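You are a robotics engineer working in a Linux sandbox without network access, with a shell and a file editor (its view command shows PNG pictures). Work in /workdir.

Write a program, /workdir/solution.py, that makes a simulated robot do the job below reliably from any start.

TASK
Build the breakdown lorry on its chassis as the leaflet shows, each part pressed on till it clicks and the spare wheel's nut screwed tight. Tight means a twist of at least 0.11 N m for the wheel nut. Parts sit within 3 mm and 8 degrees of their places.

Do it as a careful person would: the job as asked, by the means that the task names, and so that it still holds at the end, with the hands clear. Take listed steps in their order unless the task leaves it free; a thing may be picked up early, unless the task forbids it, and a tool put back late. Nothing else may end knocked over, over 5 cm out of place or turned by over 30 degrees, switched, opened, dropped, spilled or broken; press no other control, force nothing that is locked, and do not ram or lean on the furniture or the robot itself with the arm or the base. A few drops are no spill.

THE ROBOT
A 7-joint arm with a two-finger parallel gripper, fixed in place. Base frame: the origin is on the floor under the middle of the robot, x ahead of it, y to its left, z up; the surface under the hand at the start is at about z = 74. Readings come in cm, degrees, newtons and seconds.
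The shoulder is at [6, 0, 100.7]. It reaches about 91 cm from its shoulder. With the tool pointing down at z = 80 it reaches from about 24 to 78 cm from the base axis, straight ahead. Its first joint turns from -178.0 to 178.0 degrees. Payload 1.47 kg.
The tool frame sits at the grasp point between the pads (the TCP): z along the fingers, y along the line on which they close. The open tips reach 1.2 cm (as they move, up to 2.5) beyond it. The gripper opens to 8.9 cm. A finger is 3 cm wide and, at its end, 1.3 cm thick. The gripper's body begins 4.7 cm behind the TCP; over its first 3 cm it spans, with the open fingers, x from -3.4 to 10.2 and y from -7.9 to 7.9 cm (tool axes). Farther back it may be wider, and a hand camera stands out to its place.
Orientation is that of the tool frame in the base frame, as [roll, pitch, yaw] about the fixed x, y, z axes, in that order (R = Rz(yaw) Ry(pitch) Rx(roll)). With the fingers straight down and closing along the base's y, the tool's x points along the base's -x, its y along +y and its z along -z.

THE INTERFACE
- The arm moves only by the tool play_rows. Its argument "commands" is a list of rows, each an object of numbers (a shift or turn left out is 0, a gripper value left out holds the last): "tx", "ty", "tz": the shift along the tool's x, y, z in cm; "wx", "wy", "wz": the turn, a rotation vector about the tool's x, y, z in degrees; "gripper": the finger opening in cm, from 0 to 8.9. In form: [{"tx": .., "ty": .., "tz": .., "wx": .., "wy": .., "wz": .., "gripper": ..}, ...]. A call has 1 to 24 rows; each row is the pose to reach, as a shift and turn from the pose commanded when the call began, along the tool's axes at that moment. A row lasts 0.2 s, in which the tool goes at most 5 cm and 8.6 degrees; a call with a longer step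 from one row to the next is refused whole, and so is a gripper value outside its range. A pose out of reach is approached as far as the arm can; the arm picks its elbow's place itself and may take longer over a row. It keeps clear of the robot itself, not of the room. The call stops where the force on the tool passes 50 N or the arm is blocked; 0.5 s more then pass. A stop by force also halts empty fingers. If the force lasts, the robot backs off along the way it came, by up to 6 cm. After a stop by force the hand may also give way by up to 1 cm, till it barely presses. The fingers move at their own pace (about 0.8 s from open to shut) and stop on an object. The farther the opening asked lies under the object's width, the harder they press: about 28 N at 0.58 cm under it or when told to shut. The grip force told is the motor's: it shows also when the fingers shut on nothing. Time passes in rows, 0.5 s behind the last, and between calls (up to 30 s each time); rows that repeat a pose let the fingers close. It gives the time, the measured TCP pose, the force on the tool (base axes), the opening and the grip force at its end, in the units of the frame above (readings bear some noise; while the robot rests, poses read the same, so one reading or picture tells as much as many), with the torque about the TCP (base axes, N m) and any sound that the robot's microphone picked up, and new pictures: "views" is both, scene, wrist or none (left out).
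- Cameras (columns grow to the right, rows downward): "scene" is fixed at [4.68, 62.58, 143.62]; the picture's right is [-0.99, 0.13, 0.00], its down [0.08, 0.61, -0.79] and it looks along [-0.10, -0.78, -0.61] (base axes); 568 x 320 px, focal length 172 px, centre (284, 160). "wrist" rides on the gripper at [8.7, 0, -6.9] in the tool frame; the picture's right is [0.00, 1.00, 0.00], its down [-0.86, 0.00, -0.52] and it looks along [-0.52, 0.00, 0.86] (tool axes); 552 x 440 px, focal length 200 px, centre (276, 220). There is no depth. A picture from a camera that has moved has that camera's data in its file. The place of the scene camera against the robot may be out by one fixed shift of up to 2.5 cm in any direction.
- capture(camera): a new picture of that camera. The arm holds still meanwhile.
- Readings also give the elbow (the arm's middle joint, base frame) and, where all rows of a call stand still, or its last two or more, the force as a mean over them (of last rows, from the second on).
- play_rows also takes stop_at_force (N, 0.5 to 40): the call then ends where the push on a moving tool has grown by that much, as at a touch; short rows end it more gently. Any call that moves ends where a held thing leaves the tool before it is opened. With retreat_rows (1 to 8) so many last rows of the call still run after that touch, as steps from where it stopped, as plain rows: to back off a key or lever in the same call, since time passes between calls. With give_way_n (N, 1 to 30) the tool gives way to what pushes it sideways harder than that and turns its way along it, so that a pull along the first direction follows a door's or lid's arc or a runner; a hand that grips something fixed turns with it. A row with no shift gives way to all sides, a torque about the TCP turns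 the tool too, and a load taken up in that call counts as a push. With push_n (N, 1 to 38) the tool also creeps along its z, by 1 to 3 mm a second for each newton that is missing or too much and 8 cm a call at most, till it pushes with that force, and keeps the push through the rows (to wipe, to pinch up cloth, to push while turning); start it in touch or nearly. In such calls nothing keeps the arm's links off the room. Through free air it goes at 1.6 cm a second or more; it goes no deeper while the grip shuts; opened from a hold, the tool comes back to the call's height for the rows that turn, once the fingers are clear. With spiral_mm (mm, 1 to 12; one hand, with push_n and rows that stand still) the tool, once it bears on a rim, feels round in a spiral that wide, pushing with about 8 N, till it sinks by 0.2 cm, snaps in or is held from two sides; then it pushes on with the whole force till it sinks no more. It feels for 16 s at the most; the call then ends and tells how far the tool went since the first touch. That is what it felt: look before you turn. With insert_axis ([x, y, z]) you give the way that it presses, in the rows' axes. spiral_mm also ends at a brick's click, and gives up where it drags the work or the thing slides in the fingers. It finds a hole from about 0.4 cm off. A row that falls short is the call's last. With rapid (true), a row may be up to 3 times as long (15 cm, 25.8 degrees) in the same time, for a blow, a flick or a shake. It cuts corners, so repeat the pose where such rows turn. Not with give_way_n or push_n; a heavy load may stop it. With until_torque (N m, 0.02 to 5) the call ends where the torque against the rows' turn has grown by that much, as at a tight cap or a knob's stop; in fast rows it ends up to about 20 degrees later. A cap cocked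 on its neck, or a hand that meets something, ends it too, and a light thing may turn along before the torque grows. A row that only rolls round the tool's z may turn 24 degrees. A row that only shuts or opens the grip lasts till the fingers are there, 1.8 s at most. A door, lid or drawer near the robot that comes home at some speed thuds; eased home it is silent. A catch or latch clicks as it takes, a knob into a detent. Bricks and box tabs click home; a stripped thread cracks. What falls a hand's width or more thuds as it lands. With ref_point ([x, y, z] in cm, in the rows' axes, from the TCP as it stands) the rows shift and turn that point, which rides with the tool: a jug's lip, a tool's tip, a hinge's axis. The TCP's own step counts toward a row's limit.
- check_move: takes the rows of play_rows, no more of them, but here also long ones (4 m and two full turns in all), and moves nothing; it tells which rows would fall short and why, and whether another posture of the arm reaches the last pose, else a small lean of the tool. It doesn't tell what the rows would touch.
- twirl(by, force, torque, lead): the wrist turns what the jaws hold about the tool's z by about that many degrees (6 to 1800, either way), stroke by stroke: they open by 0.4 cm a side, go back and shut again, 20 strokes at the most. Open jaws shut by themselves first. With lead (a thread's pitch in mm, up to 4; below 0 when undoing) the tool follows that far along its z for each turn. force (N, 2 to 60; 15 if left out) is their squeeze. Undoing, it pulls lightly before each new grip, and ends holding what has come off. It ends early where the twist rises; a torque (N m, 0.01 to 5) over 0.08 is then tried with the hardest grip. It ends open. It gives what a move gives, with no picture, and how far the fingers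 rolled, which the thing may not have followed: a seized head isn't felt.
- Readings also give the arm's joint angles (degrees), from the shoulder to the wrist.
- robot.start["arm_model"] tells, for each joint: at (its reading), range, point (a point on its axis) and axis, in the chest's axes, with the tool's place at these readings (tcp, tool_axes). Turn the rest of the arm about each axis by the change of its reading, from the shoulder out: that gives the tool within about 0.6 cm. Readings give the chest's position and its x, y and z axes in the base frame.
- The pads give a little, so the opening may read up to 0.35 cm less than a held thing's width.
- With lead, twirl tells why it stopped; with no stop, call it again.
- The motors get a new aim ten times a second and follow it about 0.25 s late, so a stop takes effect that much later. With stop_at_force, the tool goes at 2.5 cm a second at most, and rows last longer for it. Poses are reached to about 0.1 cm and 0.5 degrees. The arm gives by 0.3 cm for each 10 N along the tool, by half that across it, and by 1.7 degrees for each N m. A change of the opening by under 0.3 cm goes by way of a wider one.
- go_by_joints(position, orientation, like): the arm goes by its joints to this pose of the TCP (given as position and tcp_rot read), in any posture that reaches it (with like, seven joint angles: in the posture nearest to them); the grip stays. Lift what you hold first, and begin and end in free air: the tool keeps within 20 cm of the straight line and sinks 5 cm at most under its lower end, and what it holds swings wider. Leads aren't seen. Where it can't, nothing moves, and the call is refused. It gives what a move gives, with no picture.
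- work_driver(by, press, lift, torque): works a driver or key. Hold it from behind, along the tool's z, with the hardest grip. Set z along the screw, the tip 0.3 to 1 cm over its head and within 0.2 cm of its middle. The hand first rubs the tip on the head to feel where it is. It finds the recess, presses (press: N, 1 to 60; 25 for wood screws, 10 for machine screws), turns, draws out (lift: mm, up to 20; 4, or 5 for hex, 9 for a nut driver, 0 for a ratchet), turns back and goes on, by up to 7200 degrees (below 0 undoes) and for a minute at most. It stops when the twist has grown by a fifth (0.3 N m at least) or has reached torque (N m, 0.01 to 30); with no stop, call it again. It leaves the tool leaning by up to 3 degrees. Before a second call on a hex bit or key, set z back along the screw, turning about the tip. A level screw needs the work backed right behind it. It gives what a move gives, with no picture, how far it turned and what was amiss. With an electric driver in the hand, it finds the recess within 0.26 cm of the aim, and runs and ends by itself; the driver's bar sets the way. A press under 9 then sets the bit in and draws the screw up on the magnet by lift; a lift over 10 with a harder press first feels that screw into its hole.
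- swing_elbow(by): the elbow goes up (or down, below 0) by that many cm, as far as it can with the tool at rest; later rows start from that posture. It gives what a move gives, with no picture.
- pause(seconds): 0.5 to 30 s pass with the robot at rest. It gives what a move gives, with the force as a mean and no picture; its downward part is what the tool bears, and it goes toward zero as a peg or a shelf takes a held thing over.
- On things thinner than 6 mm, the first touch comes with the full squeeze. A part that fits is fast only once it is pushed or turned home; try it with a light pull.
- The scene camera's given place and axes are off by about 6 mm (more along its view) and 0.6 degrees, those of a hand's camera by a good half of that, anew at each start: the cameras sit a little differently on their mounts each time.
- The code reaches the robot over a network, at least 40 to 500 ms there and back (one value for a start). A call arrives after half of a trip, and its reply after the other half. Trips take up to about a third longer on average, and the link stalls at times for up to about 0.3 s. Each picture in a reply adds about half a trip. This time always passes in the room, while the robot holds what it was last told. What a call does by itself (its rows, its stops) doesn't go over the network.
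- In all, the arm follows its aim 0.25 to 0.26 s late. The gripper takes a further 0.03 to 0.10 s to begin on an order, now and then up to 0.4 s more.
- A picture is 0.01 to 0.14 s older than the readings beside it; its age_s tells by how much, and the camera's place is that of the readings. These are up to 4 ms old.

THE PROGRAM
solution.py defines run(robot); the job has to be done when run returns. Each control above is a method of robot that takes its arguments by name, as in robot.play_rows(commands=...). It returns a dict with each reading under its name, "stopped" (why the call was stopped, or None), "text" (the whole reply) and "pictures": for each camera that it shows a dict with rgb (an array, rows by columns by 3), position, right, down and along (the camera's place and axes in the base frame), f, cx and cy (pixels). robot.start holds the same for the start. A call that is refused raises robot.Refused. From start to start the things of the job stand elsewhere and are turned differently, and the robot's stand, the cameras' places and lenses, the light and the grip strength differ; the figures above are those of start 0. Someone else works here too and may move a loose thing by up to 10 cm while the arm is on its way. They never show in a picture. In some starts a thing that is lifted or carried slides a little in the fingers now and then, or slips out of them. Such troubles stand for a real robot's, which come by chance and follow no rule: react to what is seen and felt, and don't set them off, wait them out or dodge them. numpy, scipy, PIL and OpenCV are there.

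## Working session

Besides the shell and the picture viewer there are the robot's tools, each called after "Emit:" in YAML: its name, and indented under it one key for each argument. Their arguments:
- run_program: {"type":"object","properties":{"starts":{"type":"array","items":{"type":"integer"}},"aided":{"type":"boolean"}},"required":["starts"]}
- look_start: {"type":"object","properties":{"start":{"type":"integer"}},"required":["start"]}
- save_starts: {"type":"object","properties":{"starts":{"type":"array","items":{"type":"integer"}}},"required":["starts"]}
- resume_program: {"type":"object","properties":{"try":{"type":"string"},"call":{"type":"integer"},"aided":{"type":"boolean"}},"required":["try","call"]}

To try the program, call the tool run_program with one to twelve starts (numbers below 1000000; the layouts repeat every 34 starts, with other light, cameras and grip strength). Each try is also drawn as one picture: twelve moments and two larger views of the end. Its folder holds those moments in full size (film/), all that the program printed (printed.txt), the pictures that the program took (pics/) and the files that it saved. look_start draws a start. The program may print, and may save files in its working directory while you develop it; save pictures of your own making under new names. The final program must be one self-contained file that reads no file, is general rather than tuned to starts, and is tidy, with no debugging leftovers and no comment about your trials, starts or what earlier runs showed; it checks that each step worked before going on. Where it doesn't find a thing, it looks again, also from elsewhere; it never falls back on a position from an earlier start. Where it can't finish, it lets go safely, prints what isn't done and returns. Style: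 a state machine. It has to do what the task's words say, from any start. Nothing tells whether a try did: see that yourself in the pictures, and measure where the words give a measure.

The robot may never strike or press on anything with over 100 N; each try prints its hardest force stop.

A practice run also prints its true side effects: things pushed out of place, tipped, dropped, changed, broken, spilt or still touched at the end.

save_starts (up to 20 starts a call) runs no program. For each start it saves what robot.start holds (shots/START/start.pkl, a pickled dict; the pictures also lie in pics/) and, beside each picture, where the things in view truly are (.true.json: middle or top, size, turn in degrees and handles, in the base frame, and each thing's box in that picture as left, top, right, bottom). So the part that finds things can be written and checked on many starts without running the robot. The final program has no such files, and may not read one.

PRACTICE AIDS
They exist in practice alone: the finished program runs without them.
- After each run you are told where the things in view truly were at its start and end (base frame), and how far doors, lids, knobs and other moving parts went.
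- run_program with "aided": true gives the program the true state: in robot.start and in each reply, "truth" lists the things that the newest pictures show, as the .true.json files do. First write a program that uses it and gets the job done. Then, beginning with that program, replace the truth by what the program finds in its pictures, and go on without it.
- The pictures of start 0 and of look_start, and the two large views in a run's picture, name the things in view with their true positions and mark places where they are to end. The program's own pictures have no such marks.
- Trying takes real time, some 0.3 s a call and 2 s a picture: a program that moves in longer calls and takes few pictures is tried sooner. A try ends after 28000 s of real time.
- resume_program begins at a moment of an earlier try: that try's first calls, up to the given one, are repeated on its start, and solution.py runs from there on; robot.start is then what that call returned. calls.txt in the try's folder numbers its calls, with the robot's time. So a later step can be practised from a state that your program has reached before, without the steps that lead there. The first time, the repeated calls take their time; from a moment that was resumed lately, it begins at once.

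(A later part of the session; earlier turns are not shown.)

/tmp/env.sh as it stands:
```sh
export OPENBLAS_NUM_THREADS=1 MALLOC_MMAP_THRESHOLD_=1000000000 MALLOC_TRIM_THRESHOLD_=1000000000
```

Emit:
run_program:
  starts: [35,36,37,38,39,50,47,41,42]
  aided: true

```text
start 35: the program ran to its end; ended at 1176 s after 348 calls; force stops 0; side effects: none; picture: runs/027_start35/film.png
truly, at the start (base frame, cm): spare wheel middle [39.0, -2.4, 75.0], turned 17.0 degrees; drive motor middle [41.2, 20.8, 75.4], turned 62.0 degrees; lorry bonnet middle [38.3, 33.1, 75.9], turned 141.0 degrees; front bumper middle [48.5, 35.5, 75.2], turned 21.0 degrees; dashboard middle [53.9, 41.5, 76.3], turned 2.0 degrees; lorry seat middle [46.6, 14.9, 76.0], turned -137.0 degrees; lorry seat middle [39.9, 9.0, 76.0], turned 49.0 degrees; lorry cab middle [63.6, 27.8, 78.1], turned -88.0 degrees; battery pack middle [50.0, 4.2, 75.3], turned 175.0 degrees; exhaust stack middle [48.0, -19.5, 78.3], turned -89.0 degrees; exhaust stack middle [48.0, -25.5, 78.3], turned -90.0 degrees; crane post middle [36.8, -38.8, 76.3], turned -36.0 degrees; crane jib middle [46.8, -34.7, 78.3], turned -80.0 degrees; light bar middle [66.0, -21.2, 75.3], turned 0.0 degrees; wheel nut middle [34.7, -32.9, 74.7], turned -75.0 degrees; crane parts tray middle [57.0, -28.0, 74.6], turned -90.0 degrees
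truly, at the end (base frame, cm): spare wheel middle [61.9, -4.2, 81.6], turned 27.0 degrees; lorry bonnet middle [62.0, 13.0, 82.5], turned -90.0 degrees; front bumper middle [62.0, 17.7, 81.4], turned -90.0 degrees; lorry cab middle [62.0, 6.3, 84.3], turned -90.0 degrees; battery pack middle [62.0, 1.7, 81.9], turned 90.0 degrees; exhaust stack middle [65.0, 2.0, 84.5], turned -90.0 degrees; exhaust stack middle [59.0, 2.0, 84.5], turned -90.0 degrees; crane post middle [61.9, -10.3, 82.9], turned -90.0 degrees; crane jib middle [61.9, -11.7, 88.5], turned -90.0 degrees; light bar middle [62.0, 7.1, 88.4], turned 90.0 degrees; wheel nut middle [61.9, -4.1, 83.4], turned -65.0 degrees; lorry chassis middle [62.0, 3.0, 78.9], turned -90.0 degrees; lorry leaflet middle [92.7, 3.3, 87.3], turned -91.0 degrees; crane parts tray middle [57.0, -28.0, 74.6], turned -90.0 degrees; cab parts tray middle [57.0, 34.0, 74.6], turned -90.0 degrees
The lorry is built.
mounted 15 pics 132 real 1173s waiting 723s

start 36: the program ran to its end; ended at 1349 s after 378 calls; force stops 0; side effects: none; picture: runs/027_start36/film.png
truly, at the start (base frame, cm): spare wheel middle [40.3, -15.1, 75.0], turned -116.0 degrees; drive motor middle [45.3, 28.9, 75.4], turned 82.0 degrees; lorry bonnet middle [71.3, 45.5, 76.3], turned -90.0 degrees; front bumper middle [45.4, 12.5, 74.8], turned 30.0 degrees; dashboard middle [52.2, 31.9, 76.3], turned 178.0 degrees; lorry seat middle [57.3, 30.3, 76.4], turned 137.0 degrees; lorry seat middle [44.8, 40.5, 76.0], turned -42.0 degrees; lorry cab middle [68.6, 32.8, 78.1], turned -88.0 degrees; battery pack middle [53.5, 21.9, 75.3], turned 37.0 degrees; exhaust stack middle [53.0, -14.5, 78.3], turned -89.0 degrees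; exhaust stack middle [53.0, -20.5, 78.3], turned -90.0 degrees; crane post middle [51.8, -41.3, 76.3], turned 78.0 degrees; crane jib middle [51.5, 3.9, 77.9], turned -19.0 degrees; light bar middle [43.0, -6.9, 74.9], turned -63.0 degrees; wheel nut middle [44.7, -25.5, 74.7], turned 3.0 degrees; lorry chassis middle [67.0, 8.0, 78.9], turned -90.0 degrees
truly, at the end (base frame, cm): spare wheel middle [66.9, 0.9, 81.6], turned -127.0 degrees; lorry bonnet middle [67.0, 18.0, 82.5], turned -91.0 degrees; front bumper middle [67.0, 22.7, 81.4], turned -90.0 degrees; lorry cab middle [67.0, 11.3, 84.3], turned -90.0 degrees; battery pack middle [67.0, 6.7, 81.9], turned 89.0 degrees; exhaust stack middle [70.0, 6.9, 84.5], turned -90.0 degrees; exhaust stack middle [64.0, 7.0, 84.5], turned -90.0 degrees; crane post middle [66.9, -5.3, 82.9], turned 90.0 degrees; crane jib middle [66.9, -6.7, 88.5], turned -91.0 degrees; light bar middle [67.0, 12.1, 88.4], turned -90.0 degrees; wheel nut middle [66.9, 0.9, 83.4], turned 14.0 degrees; lorry chassis middle [67.0, 8.0, 78.9], turned -90.0 degrees; lorry leaflet middle [98.7, 7.9, 87.3], turned -93.0 degrees; crane parts tray middle [62.0, -23.0, 74.6], turned -90.0 degrees; cab parts tray middle [62.0, 39.0, 74.6], turned -90.0 degrees
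The lorry is built.
mounted 15 pics 139 real 1301s waiting 792s

start 37: the program ran to its end; ended at 1129 s after 342 calls; force stops 0; side effects: none; picture: runs/027_start37/film.png
truly, at the start (base frame, cm): spare wheel middle [46.1, -12.3, 75.0], turned -8.0 degrees; drive motor middle [51.7, 3.8, 75.4], turned 172.0 degrees; lorry bonnet middle [71.3, 30.5, 76.3], turned -90.0 degrees; front bumper middle [43.1, 6.7, 74.8], turned -42.0 degrees; dashboard middle [55.8, 25.3, 76.3], turned -98.0 degrees; lorry seat middle [36.4, 25.0, 76.0], turned -153.0 degrees; lorry seat middle [46.0, 24.4, 76.0], turned 163.0 degrees; lorry cab middle [54.6, 17.7, 78.1], turned 172.0 degrees; battery pack middle [52.3, 32.6, 75.7], turned -126.0 degrees; exhaust stack middle [53.0, -29.5, 78.3], turned -89.0 degrees; exhaust stack middle [53.0, -35.5, 78.3], turned -90.0 degrees; crane post middle [55.1, -9.5, 76.3], turned -139.0 degrees; crane jib middle [70.3, -43.9, 78.3], turned -88.0 degrees; light bar middle [51.3, -53.8, 74.9], turned 86.0 degrees; wheel nut middle [36.7, -29.0, 74.7], turned 33.0 degrees; crane parts tray middle [62.0, -38.0, 74.6], turned -90.0 degrees
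truly, at the end (base frame, cm): spare wheel middle [67.0, -14.1, 81.6], turned -7.0 degrees; lorry bonnet middle [67.0, 3.0, 82.5], turned -90.0 degrees; front bumper middle [67.0, 7.7, 81.4], turned -90.0 degrees; lorry cab middle [67.0, -3.7, 84.3], turned -90.0 degrees; battery pack middle [67.0, -8.3, 81.9], turned -90.0 degrees; exhaust stack middle [70.0, -8.0, 84.5], turned -90.0 degrees; exhaust stack middle [64.0, -8.0, 84.5], turned -90.0 degrees; crane post middle [66.9, -20.3, 82.9], turned -90.0 degrees; crane jib middle [66.9, -21.7, 88.5], turned -90.0 degrees; light bar middle [67.0, -2.9, 88.4], turned 90.0 degrees; wheel nut middle [66.9, -14.1, 83.4], turned 31.0 degrees; lorry chassis middle [67.0, -7.0, 78.9], turned -90.0 degrees; lorry leaflet middle [98.7, -6.9, 87.3], turned -88.0 degrees; crane parts tray middle [62.0, -38.0, 74.6], turned -90.0 degrees; cab parts tray middle [62.0, 24.0, 74.6], turned -90.0 degrees
The crane post has slid between the pads.
The crane jib has slid between the pads.
The lorry is built.
mounted 15 pics 134 real 1133s waiting 661s

start 38: the program ran to its end; ended at 1127 s after 353 calls; force stops 0; side effects: none; picture: runs/027_start38/film.png
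truly, at the start (base frame, cm): spare wheel middle [40.1, 3.0, 75.0], turned 116.0 degrees; drive motor middle [39.8, 18.1, 75.4], turned 70.0 degrees; lorry bonnet middle [66.3, 40.5, 76.3], turned -90.0 degrees; front bumper middle [51.2, 41.4, 75.2], turned -176.0 degrees; dashboard middle [39.3, 40.3, 75.9], turned -61.0 degrees; lorry seat middle [40.1, 34.1, 76.0], turned 36.0 degrees; lorry seat middle [32.0, 23.9, 76.0], turned -157.0 degrees; lorry cab middle [63.6, 27.8, 78.1], turned -88.0 degrees; battery pack middle [47.0, 14.1, 75.3], turned -47.0 degrees; exhaust stack middle [48.0, -19.5, 78.3], turned -89.0 degrees; exhaust stack middle [48.0, -25.5, 78.3], turned -90.0 degrees; crane post middle [44.7, -11.8, 76.3], turned -162.0 degrees; crane jib middle [65.3, -33.9, 78.3], turned -88.0 degrees; light bar middle [40.2, -31.4, 74.9], turned 4.0 degrees; wheel nut middle [60.7, -45.8, 74.7], turned -171.0 degrees; cab parts tray middle [57.0, 34.0, 74.6], turned -90.0 degrees
truly, at the end (base frame, cm): spare wheel middle [61.9, -4.1, 81.6], turned 120.0 degrees; lorry bonnet middle [61.9, 13.0, 82.5], turned -90.0 degrees; front bumper middle [61.9, 17.7, 81.4], turned -90.0 degrees; lorry cab middle [61.9, 6.3, 84.3], turned -90.0 degrees; battery pack middle [62.0, 1.7, 81.9], turned -90.0 degrees; exhaust stack middle [65.0, 2.0, 84.5], turned -91.0 degrees; exhaust stack middle [59.0, 2.0, 84.5], turned -89.0 degrees; crane post middle [62.0, -10.3, 82.9], turned -90.0 degrees; crane jib middle [62.0, -11.7, 88.5], turned -90.0 degrees; light bar middle [62.0, 7.1, 88.4], turned 90.0 degrees; wheel nut middle [62.0, -4.1, 83.4], turned -155.0 degrees; lorry chassis middle [61.9, 3.0, 78.9], turned -90.0 degrees; lorry leaflet middle [93.3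, 3.3, 87.3], turned -93.0 degrees; crane parts tray middle [57.0, -28.0, 74.6], turned -90.0 degrees; cab parts tray middle [57.0, 34.0, 74.6], turned -90.0 degrees
The cab has slid between the pads.
The lorry is built.
mounted 15 pics 131 real 1136s waiting 670s

start 39: the program ran to its end; ended at 1351 s after 422 calls; force stops 0; side effects: none; picture: runs/027_start39/film.png
truly, at the start (base frame, cm): spare wheel middle [32.9, -26.3, 75.0], turned -21.0 degrees; drive motor middle [55.0, 41.8, 75.8], turned -87.0 degrees; lorry bonnet middle [61.3, 40.5, 76.3], turned -90.0 degrees; front bumper middle [33.0, 35.6, 74.8], turned 59.0 degrees; dashboard middle [42.9, 27.9, 76.3], turned 6.0 degrees; lorry seat middle [33.4, 8.8, 76.0], turned 3.0 degrees; lorry seat middle [39.2, 8.7, 76.0], turned 54.0 degrees; lorry cab middle [58.6, 27.8, 78.1], turned -88.0 degrees; battery pack middle [40.7, -5.0, 75.3], turned -89.0 degrees; exhaust stack middle [43.0, -19.5, 78.3], turned -89.0 degrees; exhaust stack middle [43.0, -25.5, 78.3], turned -90.0 degrees; crane post middle [59.6, -44.6, 76.3], turned 111.0 degrees; crane jib middle [34.4, -9.0, 77.9], turned 105.0 degrees; light bar middle [36.4, -44.8, 74.9], turned 153.0 degrees; wheel nut middle [34.5, -37.9, 74.7], turned -87.0 degrees; crane parts tray middle [52.0, -28.0, 74.6], turned -90.0 degrees
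truly, at the end (base frame, cm): spare wheel middle [56.8, -4.1, 81.6], turned -1.0 degrees; lorry bonnet middle [56.9, 13.0, 82.5], turned -91.0 degrees; front bumper middle [56.9, 17.8, 81.4], turned -90.0 degrees; lorry seat middle [55.4, 4.9, 82.6], turned -90.0 degrees; lorry cab middle [56.9, 6.3, 84.3], turned -90.0 degrees; battery pack middle [56.9, 1.7, 81.9], turned -90.0 degrees; exhaust stack middle [59.9, 2.0, 84.5], turned -89.0 degrees; exhaust stack middle [53.9, 2.0, 84.5], turned -92.0 degrees; crane post middle [56.8, -10.3, 82.9], turned 89.0 degrees; crane jib middle [56.8, -11.6, 88.5], turned -90.0 degrees; light bar middle [56.9, 7.1, 88.4], turned -91.0 degrees; wheel nut middle [56.8, -4.1, 83.4], turned -83.0 degrees; lorry chassis middle [56.9, 3.0, 78.9], turned -90.0 degrees; lorry leaflet middle [89.2, 3.4, 87.3], turned -92.0 degrees; crane parts tray middle [52.0, -28.0, 74.6], turned -90.0 degrees; cab parts tray middle [52.0, 34.0, 74.6], turned -90.0 degrees
Held up in carry: stopped in row 7: the force on the tool changed by as much as was asked; the commanded pose now lies on the row's line, as far along as the tool got.
The bonnet has slid between the pads.
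A part has popped off its studs.
The lorry is built.
mounted 15 pics 155 real 1398s waiting 866s

start 50: the program ran to its end; ended at 1522 s after 428 calls; force stops 0; side effects: none; picture: runs/027_start50/film.png
truly, at the start (base frame, cm): spare wheel middle [39.2, 34.7, 75.0], turned 121.0 degrees; drive motor middle [33.1, 51.3, 75.4], turned -97.0 degrees; lorry bonnet middle [61.3, 65.5, 76.3], turned -90.0 degrees; front bumper middle [42.7, 58.1, 75.2], turned -165.0 degrees; dashboard middle [36.0, 58.2, 75.9], turned -155.0 degrees; lorry seat middle [41.7, 42.5, 76.0], turned -77.0 degrees; lorry seat middle [44.1, 25.6, 76.0], turned 7.0 degrees; lorry cab middle [58.6, 52.8, 78.1], turned -88.0 degrees; battery pack middle [33.7, 42.9, 75.3], turned -130.0 degrees; exhaust stack middle [43.0, 5.5, 78.3], turned -89.0 degrees; exhaust stack middle [43.0, -0.5, 78.3], turned -90.0 degrees; crane post middle [36.3, 13.2, 76.3], turned -153.0 degrees; crane jib middle [67.8, -14.9, 77.9], turned 176.0 degrees; light bar middle [33.1, -0.7, 74.9], turned 140.0 degrees; wheel nut middle [44.2, -20.2, 74.7], turned 54.0 degrees; lorry chassis middle [57.0, 28.0, 78.9], turned -90.0 degrees
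truly, at the end (base frame, cm): spare wheel middle [39.2, 34.7, 75.0], turned 121.0 degrees; lorry bonnet middle [61.8, 65.5, 76.3], turned -95.0 degrees; exhaust stack middle [43.0, 5.5, 78.3], turned -89.0 degrees; exhaust stack middle [43.0, -0.5, 78.3], turned -90.0 degrees; crane post middle [36.3, 13.2, 76.3], turned -153.0 degrees; crane jib middle [67.8, -14.9, 77.9], turned 176.0 degrees; light bar middle [33.1, -0.7, 74.9], turned 140.0 degrees; wheel nut middle [44.2, -20.2, 74.7], turned 54.0 degrees; crane parts tray middle [52.0, -3.0, 74.6], turned -90.0 degrees
Giving up: the bonnet could not be mounted.
Not done: bonnet, spare wheel, wheel nut, light bar, exhaust stack, exhaust stack, crane post, crane jib.
mounted 7 pics 166 real 1519s waiting 772s

start 47: the program ran to its end; ended at 1135 s after 348 calls; force stops 0; side effects: none; picture: runs/027_start47/film.png
truly, at the start (base frame, cm): spare wheel middle [39.6, -30.4, 75.0], turned 177.0 degrees; drive motor middle [45.2, 55.8, 75.4], turned -82.0 degrees; lorry bonnet middle [66.3, 45.5, 76.3], turned -90.0 degrees; front bumper middle [38.1, 37.9, 74.8], turned -116.0 degrees; dashboard middle [50.0, 14.2, 75.9], turned 83.0 degrees; lorry seat middle [51.1, 31.3, 76.4], turned 83.0 degrees; lorry seat middle [39.0, 44.2, 76.0], turned -110.0 degrees; lorry cab middle [63.6, 32.8, 78.1], turned -88.0 degrees; battery pack middle [38.3, 26.3, 75.3], turned 54.0 degrees; exhaust stack middle [48.0, -14.5, 78.3], turned -89.0 degrees; exhaust stack middle [48.0, -20.5, 78.3], turned -90.0 degrees; crane post middle [72.3, -38.4, 76.3], turned -12.0 degrees; crane jib middle [65.3, -28.9, 78.3], turned -88.0 degrees; light bar middle [66.0, -16.2, 75.3], turned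 0.0 degrees; wheel nut middle [44.6, -2.8, 74.7], turned 39.0 degrees; cab parts tray middle [57.0, 39.0, 74.6], turned -90.0 degrees
truly, at the end (base frame, cm): spare wheel middle [62.0, 0.9, 81.6], turned 151.0 degrees; lorry bonnet middle [62.0, 18.0, 82.5], turned -90.0 degrees; front bumper middle [62.0, 22.7, 81.4], turned -91.0 degrees; lorry cab middle [62.0, 11.3, 84.3], turned -90.0 degrees; battery pack middle [62.0, 6.7, 81.9], turned 89.0 degrees; exhaust stack middle [65.0, 7.0, 84.5], turned -90.0 degrees; exhaust stack middle [59.0, 7.0, 84.5], turned -90.0 degrees; crane post middle [62.0, -5.3, 82.9], turned -91.0 degrees; crane jib middle [61.9, -6.7, 88.5], turned -91.0 degrees; light bar middle [62.0, 12.1, 88.4], turned 90.0 degrees; wheel nut middle [62.0, 0.9, 83.4], turned 50.0 degrees; lorry chassis middle [62.0, 8.0, 78.9], turned -90.0 degrees; lorry leaflet middle [93.1, 7.9, 87.3], turned -88.0 degrees; crane parts tray middle [57.0, -23.0, 74.6], turned -90.0 degrees; cab parts tray middle [57.0, 39.0, 74.6], turned -90.0 degrees
The lorry is built.
mounted 15 pics 130 real 1147s waiting 663s

start 41: the program ran to its end; ended at 1169 s after 368 calls; force stops 0; side effects: none; picture: runs/027_start41/film.png
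truly, at the start (base frame, cm): spare wheel middle [51.8, -22.0, 75.4], turned -87.0 degrees; drive motor middle [45.4, 27.5, 75.8], turned -144.0 degrees; lorry bonnet middle [61.3, 40.5, 76.3], turned -90.0 degrees; front bumper middle [34.0, 43.1, 74.8], turned 82.0 degrees; dashboard middle [35.8, 51.7, 75.9], turned 42.0 degrees; lorry seat middle [33.4, 23.2, 76.0], turned -144.0 degrees; lorry seat middle [41.2, 0.5, 76.0], turned -113.0 degrees; lorry cab middle [58.6, 27.8, 78.1], turned -88.0 degrees; battery pack middle [34.3, 7.9, 75.3], turned -68.0 degrees; exhaust stack middle [43.0, -19.5, 78.3], turned -89.0 degrees; exhaust stack middle [43.0, -25.5, 78.3], turned -90.0 degrees; crane post middle [63.4, -44.5, 76.3], turned 161.0 degrees; crane jib middle [40.7, -7.6, 77.9], turned 15.0 degrees; light bar middle [35.4, -46.3, 74.9], turned -1.0 degrees; wheel nut middle [34.7, -24.5, 74.7], turned -136.0 degrees; lorry chassis middle [57.0, 3.0, 78.9], turned -90.0 degrees
truly, at the end (base frame, cm): spare wheel middle [57.0, -4.2, 81.6], turned -75.0 degrees; lorry bonnet middle [57.0, 13.0, 82.5], turned -90.0 degrees; front bumper middle [57.0, 17.7, 81.4], turned -90.0 degrees; dashboard middle [57.0, 7.7, 82.5], turned -90.0 degrees; lorry seat middle [55.5, 4.9, 82.6], turned -91.0 degrees; lorry cab middle [57.0, 6.3, 84.3], turned -90.0 degrees; battery pack middle [57.0, 1.7, 81.9], turned -90.0 degrees; exhaust stack middle [54.0, 2.0, 84.5], turned -91.0 degrees; exhaust stack middle [60.0, 2.0, 84.5], turned -91.0 degrees; crane post middle [56.9, -10.3, 82.9], turned 90.0 degrees; crane jib middle [56.9, -11.7, 88.5], turned -90.0 degrees; light bar middle [57.0, 7.1, 88.4], turned 90.0 degrees; wheel nut middle [56.9, -4.1, 83.4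], turned -72.0 degrees; lorry chassis middle [57.0, 3.0, 78.9], turned -90.0 degrees; lorry leaflet middle [87.8, 2.1, 87.3], turned -89.0 degrees; crane parts tray middle [52.0, -28.0, 74.6], turned -90.0 degrees
The drive motor has slid between the pads.
The dashboard has slid between the pads.
The lorry is built.
mounted 15 pics 135 real 1141s waiting 688s

start 42: the program ran to its end; ended at 1231 s after 350 calls; force stops 0; side effects: none; picture: runs/027_start42/film.png
truly, at the start (base frame, cm): spare wheel middle [56.8, -22.0, 75.4], turned -87.0 degrees; drive motor middle [36.9, 24.9, 75.4], turned 87.0 degrees; lorry bonnet middle [49.5, 27.8, 76.3], turned -79.0 degrees; front bumper middle [46.1, 8.8, 74.8], turned -126.0 degrees; dashboard middle [51.9, 37.8, 76.3], turned 175.0 degrees; lorry seat middle [49.7, 52.5, 76.0], turned 104.0 degrees; lorry seat middle [39.5, 2.2, 76.0], turned -115.0 degrees; lorry cab middle [63.6, 27.8, 78.1], turned -88.0 degrees; battery pack middle [43.4, 16.9, 75.3], turned 86.0 degrees; exhaust stack middle [48.0, -19.5, 78.3], turned -89.0 degrees; exhaust stack middle [48.0, -25.5, 78.3], turned -90.0 degrees; crane post middle [55.9, -46.1, 76.3], turned 1.0 degrees; crane jib middle [65.3, -33.9, 78.3], turned -88.0 degrees; light bar middle [66.0, -21.2, 75.3], turned 0.0 degrees; wheel nut middle [48.5, 0.3, 74.7], turned -122.0 degrees; cab parts tray middle [57.0, 34.0, 74.6], turned -90.0 degrees
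truly, at the end (base frame, cm): spare wheel middle [61.7, -4.3, 81.6], turned -94.0 degrees; lorry bonnet middle [62.0, 12.9, 82.5], turned -91.0 degrees; front bumper middle [62.0, 17.6, 81.4], turned -91.0 degrees; lorry cab middle [61.9, 6.2, 84.3], turned -90.0 degrees; battery pack middle [61.8, 1.6, 81.9], turned 89.0 degrees; exhaust stack middle [64.8, 1.8, 84.5], turned -90.0 degrees; exhaust stack middle [58.8, 1.9, 84.5], turned -90.0 degrees; crane post middle [61.6, -10.4, 82.9], turned 89.0 degrees; crane jib middle [61.6, -11.8, 88.5], turned -91.0 degrees; light bar middle [61.9, 7.0, 88.4], turned 89.0 degrees; wheel nut middle [61.7, -4.2, 83.4], turned -114.0 degrees; lorry chassis middle [61.8, 2.9, 78.9], turned -91.0 degrees; lorry leaflet middle [93.3, 9.9, 87.3], turned -87.0 degrees; crane parts tray middle [57.0, -28.0, 74.6], turned -90.0 degrees; cab parts tray middle [57.0, 34.0, 74.6], turned -90.0 degrees
The lorry is built.
mounted 15 pics 135 real 1230s waiting 756s
```

```bash
cd /workdir; . /tmp/env.sh; grep -n "bonnet try 1$" runs/027_start50/trace.txt; sed -n '/bonnet try 1$/,$p' runs/027_start50/trace.txt | cut -c1-190 | head -70; echo; grep -n -B12 -A12 " pop " runs/027_start39/trace.txt | cut -c1-190
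```

```text
67:[168 498s] choose>locate ==== bonnet try 1
[168 498s] choose>locate ==== bonnet try 1
[171 512s] locate>prepare  views 2 score 0.82 up 1.00 est-true [-0.03 -0.02  0.01] -0.8 tilt 0 lead 212
[171 512s] prepare>approach final False w 7.0 q 0.00 skew 18 lean 41 tip [0.   0.02 2.5 ]
[179 548s] approach>grip  above 0.86
[182 553s] grip>choose gap 8.88 force 0.0
[182 553s] choose>locate ==== bonnet try 2
[186 569s] locate>prepare  views 2 score 0.78 up 1.00 est-true [ 0.   -0.    0.01] -0.9 tilt 0 lead 135
[186 569s] prepare>approach final False w 5.8 q 0.00 skew 10 lean 41 tip [1.16 0.   2.67]
[194 603s] approach>grip  above 0.68
[197 608s] grip>choose gap 8.07 force 0.1
[197 608s] choose>locate ==== bonnet try 3
[202 630s] locate>prepare  views 2 score 0.76 up 1.00 est-true [ 0.05 -0.08  0.01] -0.3 tilt 0 lead 182
[202 630s] prepare>choose 
[202 630s] choose>locate ==== bonnet try 4
[206 660s] locate>prepare  views 2 score 0.83 up 1.00 est-true [0.05 0.02 0.01] -0.2 tilt 0 lead 186
[206 660s] prepare>approach final False w 7.0 q 0.00 skew 18 lean 41 tip [0.   0.02 2.5 ]
[213 693s] approach>grip  above 0.83
[216 698s] grip>choose gap 8.89 force 0.1
[216 698s] choose>search ==== bonnet try 5
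[231 744s] search>choose -exhaust stack +bonnet[61.63 65.34 76.28]up1.0s0.72 +exhaust stack[42.97 -0.43 78.31]up1.0s0.54
[231 744s] choose>locate ==== bonnet try 6
[234 770s] locate>prepare  views 2 score 0.82 up 1.00 est-true [ 0.    0.09 -0.  ] -0.2 tilt 0 lead 145
[234 770s] prepare>approach final False w 7.0 q 0.00 skew 15 lean 60 tip [ 0.   -0.11  2.89]
[242 804s] approach>grip  above 0.82
[245 810s] grip>choose gap 8.87 force 0.0
[245 810s] choose>locate ==== bonnet try 7
[248 823s] locate>prepare  views 2 score 0.78 up 1.00 est-true [ 0.05 -0.05  0.  ] 0.1 tilt 0 lead 186
[248 823s] prepare>choose 
[248 823s] choose>locate ==== bonnet try 8
[255 861s] locate>prepare  views 2 score 0.82 up 1.00 est-true [ 0.06 -0.05  0.01] 0.0 tilt 0 lead 164
[255 861s] prepare>approach final False w 7.0 q 0.00 skew 18 lean 41 tip [0.   0.02 2.5 ]
[263 897s] approach>grip  above 0.81
[266 903s] grip>choose gap 8.88 force 0.0
[266 903s] choose>locate ==== bonnet try 9
[270 919s] locate>prepare  views 2 score 0.82 up 1.00 est-true [-0.01  0.03  0.01] -0.6 tilt 0 lead 164
[270 919s] prepare>approach final False w 5.8 q 0.00 skew 25 lean 36 tip [-0.08  0.    2.56]
[278 953s] approach>grip  above 0.75
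[281 958s] grip>choose gap 8.89 force 0.0
[281 958s] choose>search ==== bonnet try 10
[296 1002s] search>choose -exhaust stack +bonnet[61.75 65.04 76.28]up1.0s0.70 +exhaust stack[42.99 -0.44 78.31]up1.0s0.56
[296 1002s] choose>locate ==== bonnet try 11
[301 1037s] locate>prepare  views 2 score 0.82 up 1.00 est-true [-0.04 -0.06  0.  ] -0.4 tilt 0 lead 137
[301 1037s] prepare>choose 
[301 1037s] choose>locate ==== bonnet try 12
[307 1072s] locate>prepare  views 2 score 0.78 up 1.00 est-true [-0.01 -0.13  0.01] -0.4 tilt 0 lead 231
[307 1072s] prepare>approach final False w 7.0 q 0.00 skew 18 lean 41 tip [ 0.   -0.61  2.63]
[315 1106s] approach>grip  above 0.79
[318 1112s] grip>choose gap 8.88 force 0.1
[318 1112s] choose>locate ==== bonnet try 13
[321 1125s] locate>prepare  views 2 score 0.81 up 1.00 est-true [-0.01 -0.09  0.01] -0.7 tilt 0 lead 200
[321 1125s] prepare>approach final False w 5.8 q 0.00 skew 20 lean 36 tip [-0.08  0.    2.56]
[328 1157s] approach>grip  above 0.82
[331 1163s] grip>choose gap 8.86 force 0.0
[331 1163s] choose>locate ==== bonnet try 14
[337 1185s] locate>prepare  views 2 score 0.81 up 1.00 est-true [ 0.04 -0.03  0.01] -1.2 tilt 0 lead 126
[337 1185s] prepare>approach final False w 5.8 q 0.00 skew 15 lean 40 tip [0.23 0.   2.8 ]
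[345 1219s] approach>grip  above 0.77
[348 1225s] grip>choose gap 8.83 force 0.0
[348 1225s] choose>search ==== bonnet try 15
[363 1270s] search>choose -exhaust stack +bonnet[61.78 65.17 76.28]up1.0s0.82 +exhaust stack[42.99 -0.45 78.31]up1.0s0.57
[363 1270s] choose>locate ==== bonnet try 16
[367 1295s] locate>prepare  views 2 score 0.82 up 1.00 est-true [ 0.04 -0.06  0.01] -0.5 tilt 0 lead 199
[367 1295s] prepare>approach final False w 7.0 q 0.00 skew 15 lean 60 tip [ 0.   -0.11  2.89]
[375 1327s] approach>grip  above 0.77
[378 1332s] grip>choose gap 8.82 force 0.1
[378 1332s] choose>locate ==== bonnet try 17
[382 1349s] locate>prepare  views 2 score 0.82 up 1.00 est-true [-0.03 -0.01  0.  ] -0.8 tilt 0 lead 186
[382 1349s] prepare>approach final False w 7.0 q 0.00 skew 18 lean 41 tip [ 0.   -0.61  2.63]
[390 1382s] approach>grip  above 0.79
[393 1388s] grip>choose gap 8.79 force 0.0

65-[167 463s] press>release off [ 0.1  -0.   -0.04] F [0.3 0.1 0.5]
66-[169 468s] release>choose est-true [-0.06  0.03 -0.03] 0.2 tilt 0 shown 0.71
67-[169 468s] choose>locate ==== bonnet try 1
68-[172 481s] locate>prepare  views 2 score 0.70 up 1.00 est-true [0.   0.05 0.  ] -0.4 tilt 0 lead 348
69-[172 481s] prepare>approach final True w 5.8 q 1.96 skew 0 lean 0 tip [0.   0.   2.15]
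70-[178 501s] approach>grip  above 0.64
71-[179 503s] grip>lift gap 5.78 force 23.5
72-[182 512s] align>press chassis [ 0.01 -0.06  0.02] est-true [0.01 0.08 0.04] 0.1 tilt 0 hand 0.97 n847 track 0.65
73-     ! 188 press stopped in row 8: the force on the tool changed  None [-0.5, 0.3, -0.2] [56.96, 12.97, 84.91] 
74-[188 523s] press>feel off [-0.01  0.04  0.07] F [-0.5  0.3 -0.2]
75-     ! 189 feel stopped in row 2: it sank and bears again, or is None [0.8, -0.2, -0.3] [56.94, 13.42, 84.46] 
76-[189 539s] feel>back_off off [-0.03  0.49 -0.38] F [-0.05  0.16  7.48]
77:     ! 190 back_off None pop [0.6, 0.0, 0.3] [56.97, 13.46, 85.6] 
78-[190 541s] back_off>carry 
79-     ! 192 carry stopped in row 7: the force on the tool changed  None [0.4, 0.6, 1.0] [56.87, 12.99, 91.22] 
80-[192 546s] carry RAISED Blocked("stopped in row 7: the force on the tool changed by as much as was asked; the commanded pose now lies on the row's line, as far along as the tool got") [  
81-[193 548s] recover>put_back 
82-[193 548s] put_back>carry 
83-[195 555s] align>set_down chassis [0. 0. 0.] est-true [ 0.02 -0.08 -0.08] 0.5 tilt 1 hand 0.81 n847 SLID [-0.54 -0.31 -5.  ]
84-     ! 197 set_down stopped in row 10: the force on the tool changed None [-0.3, -0.9, 1.3] [61.34, 40.57, 78.56] 
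85-[199 566s] set_down>choose 
86-[199 566s] choose>survey ==== bonnet try 2
87-[213 621s] survey>choose [56.91  3.02 80.55] -90.2 mount [ 0.29  0.08 -0.21 -0.28  0.03  0.15] missing [] cal 0.69
88-[213 621s] choose>inspect ==== bonnet try 2
89-[216 650s] inspect>press_again  track 0.66 kept 7/7
```

```bash
cd /workdir; ls; wc -l src/* dev/*; cat dev/build.sh; cat /tmp/env.sh; cat /tmp/ed.py; ls runs | tail -40
```

```text
dev
pics
runs
shots
solution.py
src
start0
     235 src/a_geom.py
     185 src/b_kit.py
     219 src/c_arm.py
     374 src/d_sight.py
     344 src/e_bench.py
     262 src/f_plan.py
     536 src/g_job.py
      39 dev/ba.py
      93 dev/base.py
       4 dev/build.sh
       3 dev/cal14_cam.pkl
       3 dev/cal14_tool.pkl
    6293 dev/col.pkl
      20 dev/ext.py
      16 dev/fing.py
      36 dev/fitcha.py
      47 dev/fitlib.py
      41 dev/fitparts.py
      81 dev/fits.pkl
      12 dev/kin0.py
      23 dev/lay.py
     303 dev/lay_a.png
     217 dev/lay_b.png
      55 dev/lib.py
      23 dev/m_collect.py
      11 dev/mounts.pkl
      17 dev/parts_sheet.py
       3 dev/q1.py
      25 dev/q2.py
      15 dev/q3.py
       9 dev/q4.py
      12 dev/q5.py
      21 dev/rect.py
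       6 dev/resume.py
    4929 dev/rows.pkl
      10 dev/sheet.py
      11 dev/show.py
      18 dev/summ.py
      26 dev/t_acc.py
       8 dev/t_cal.py
      19 dev/t_close.py
      30 dev/t_col.py
      15 dev/t_colplot.py
       8 dev/t_dbg.py
      23 dev/t_find.py
      17 dev/t_find2.py
      10 dev/t_hand.py
       9 dev/t_handshow.py
      14 dev/t_insp.py
      11 dev/t_mem.py
      12 dev/t_ov.py
      45 dev/t_plan.py
      11 dev/t_rest.py
      10 dev/t_rows.py
      17 dev/t_short.py
      10 dev/t_show.py
      18 dev/t_study.py
      14 dev/tab.py
      16 dev/up.py
   11034 dev/v.png
   13342 dev/v1.png
   10611 dev/v2.png
    6985 dev/v3.png
     110 dev/z_debug.py
   56976 total
#!/bin/sh
cd /workdir
if [ "$1" = final ]; then cat src/[a-g]_*.py > solution.py; else cat src/[a-g]_*.py dev/z_debug.py > solution.py; fi
python -c "import solution" && wc -l solution.py
export OPENBLAS_NUM_THREADS=1 MALLOC_MMAP_THRESHOLD_=1000000000 MALLOC_TRIM_THRESHOLD_=1000000000
def sub(f,a,b,n=1):
    f='/workdir/'+f; s=open(f).read(); assert s.count(a)>=1 and (n==0 or s.count(a)==n),(f,a,s.count(a)); open(f,'w').write(s.replace(a,b))
def between(f,a,b,new):
    f='/workdir/'+f; s=open(f).read(); i=s.index(a); j=s.index(b,i) if b else len(s); open(f,'w').write(s[:i]+new+s[j:])
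017_start27
017_start29
017_start9
018_start21
018_start24
018_start26
019_start24
019_start26
020_start15
020_start17
020_start23
020_start26
020_start27
020_start29
020_start30
020_start31
020_start32
021_start26
022_start26
023_start26
024_start26
025_start34
025_start40
025_start43
025_start46
025_start48
025_start53
025_start56
025_start59
025_start62
026_start56
027_start35
027_start36
027_start37
027_start38
027_start39
027_start41
027_start42
027_start47
027_start50
```

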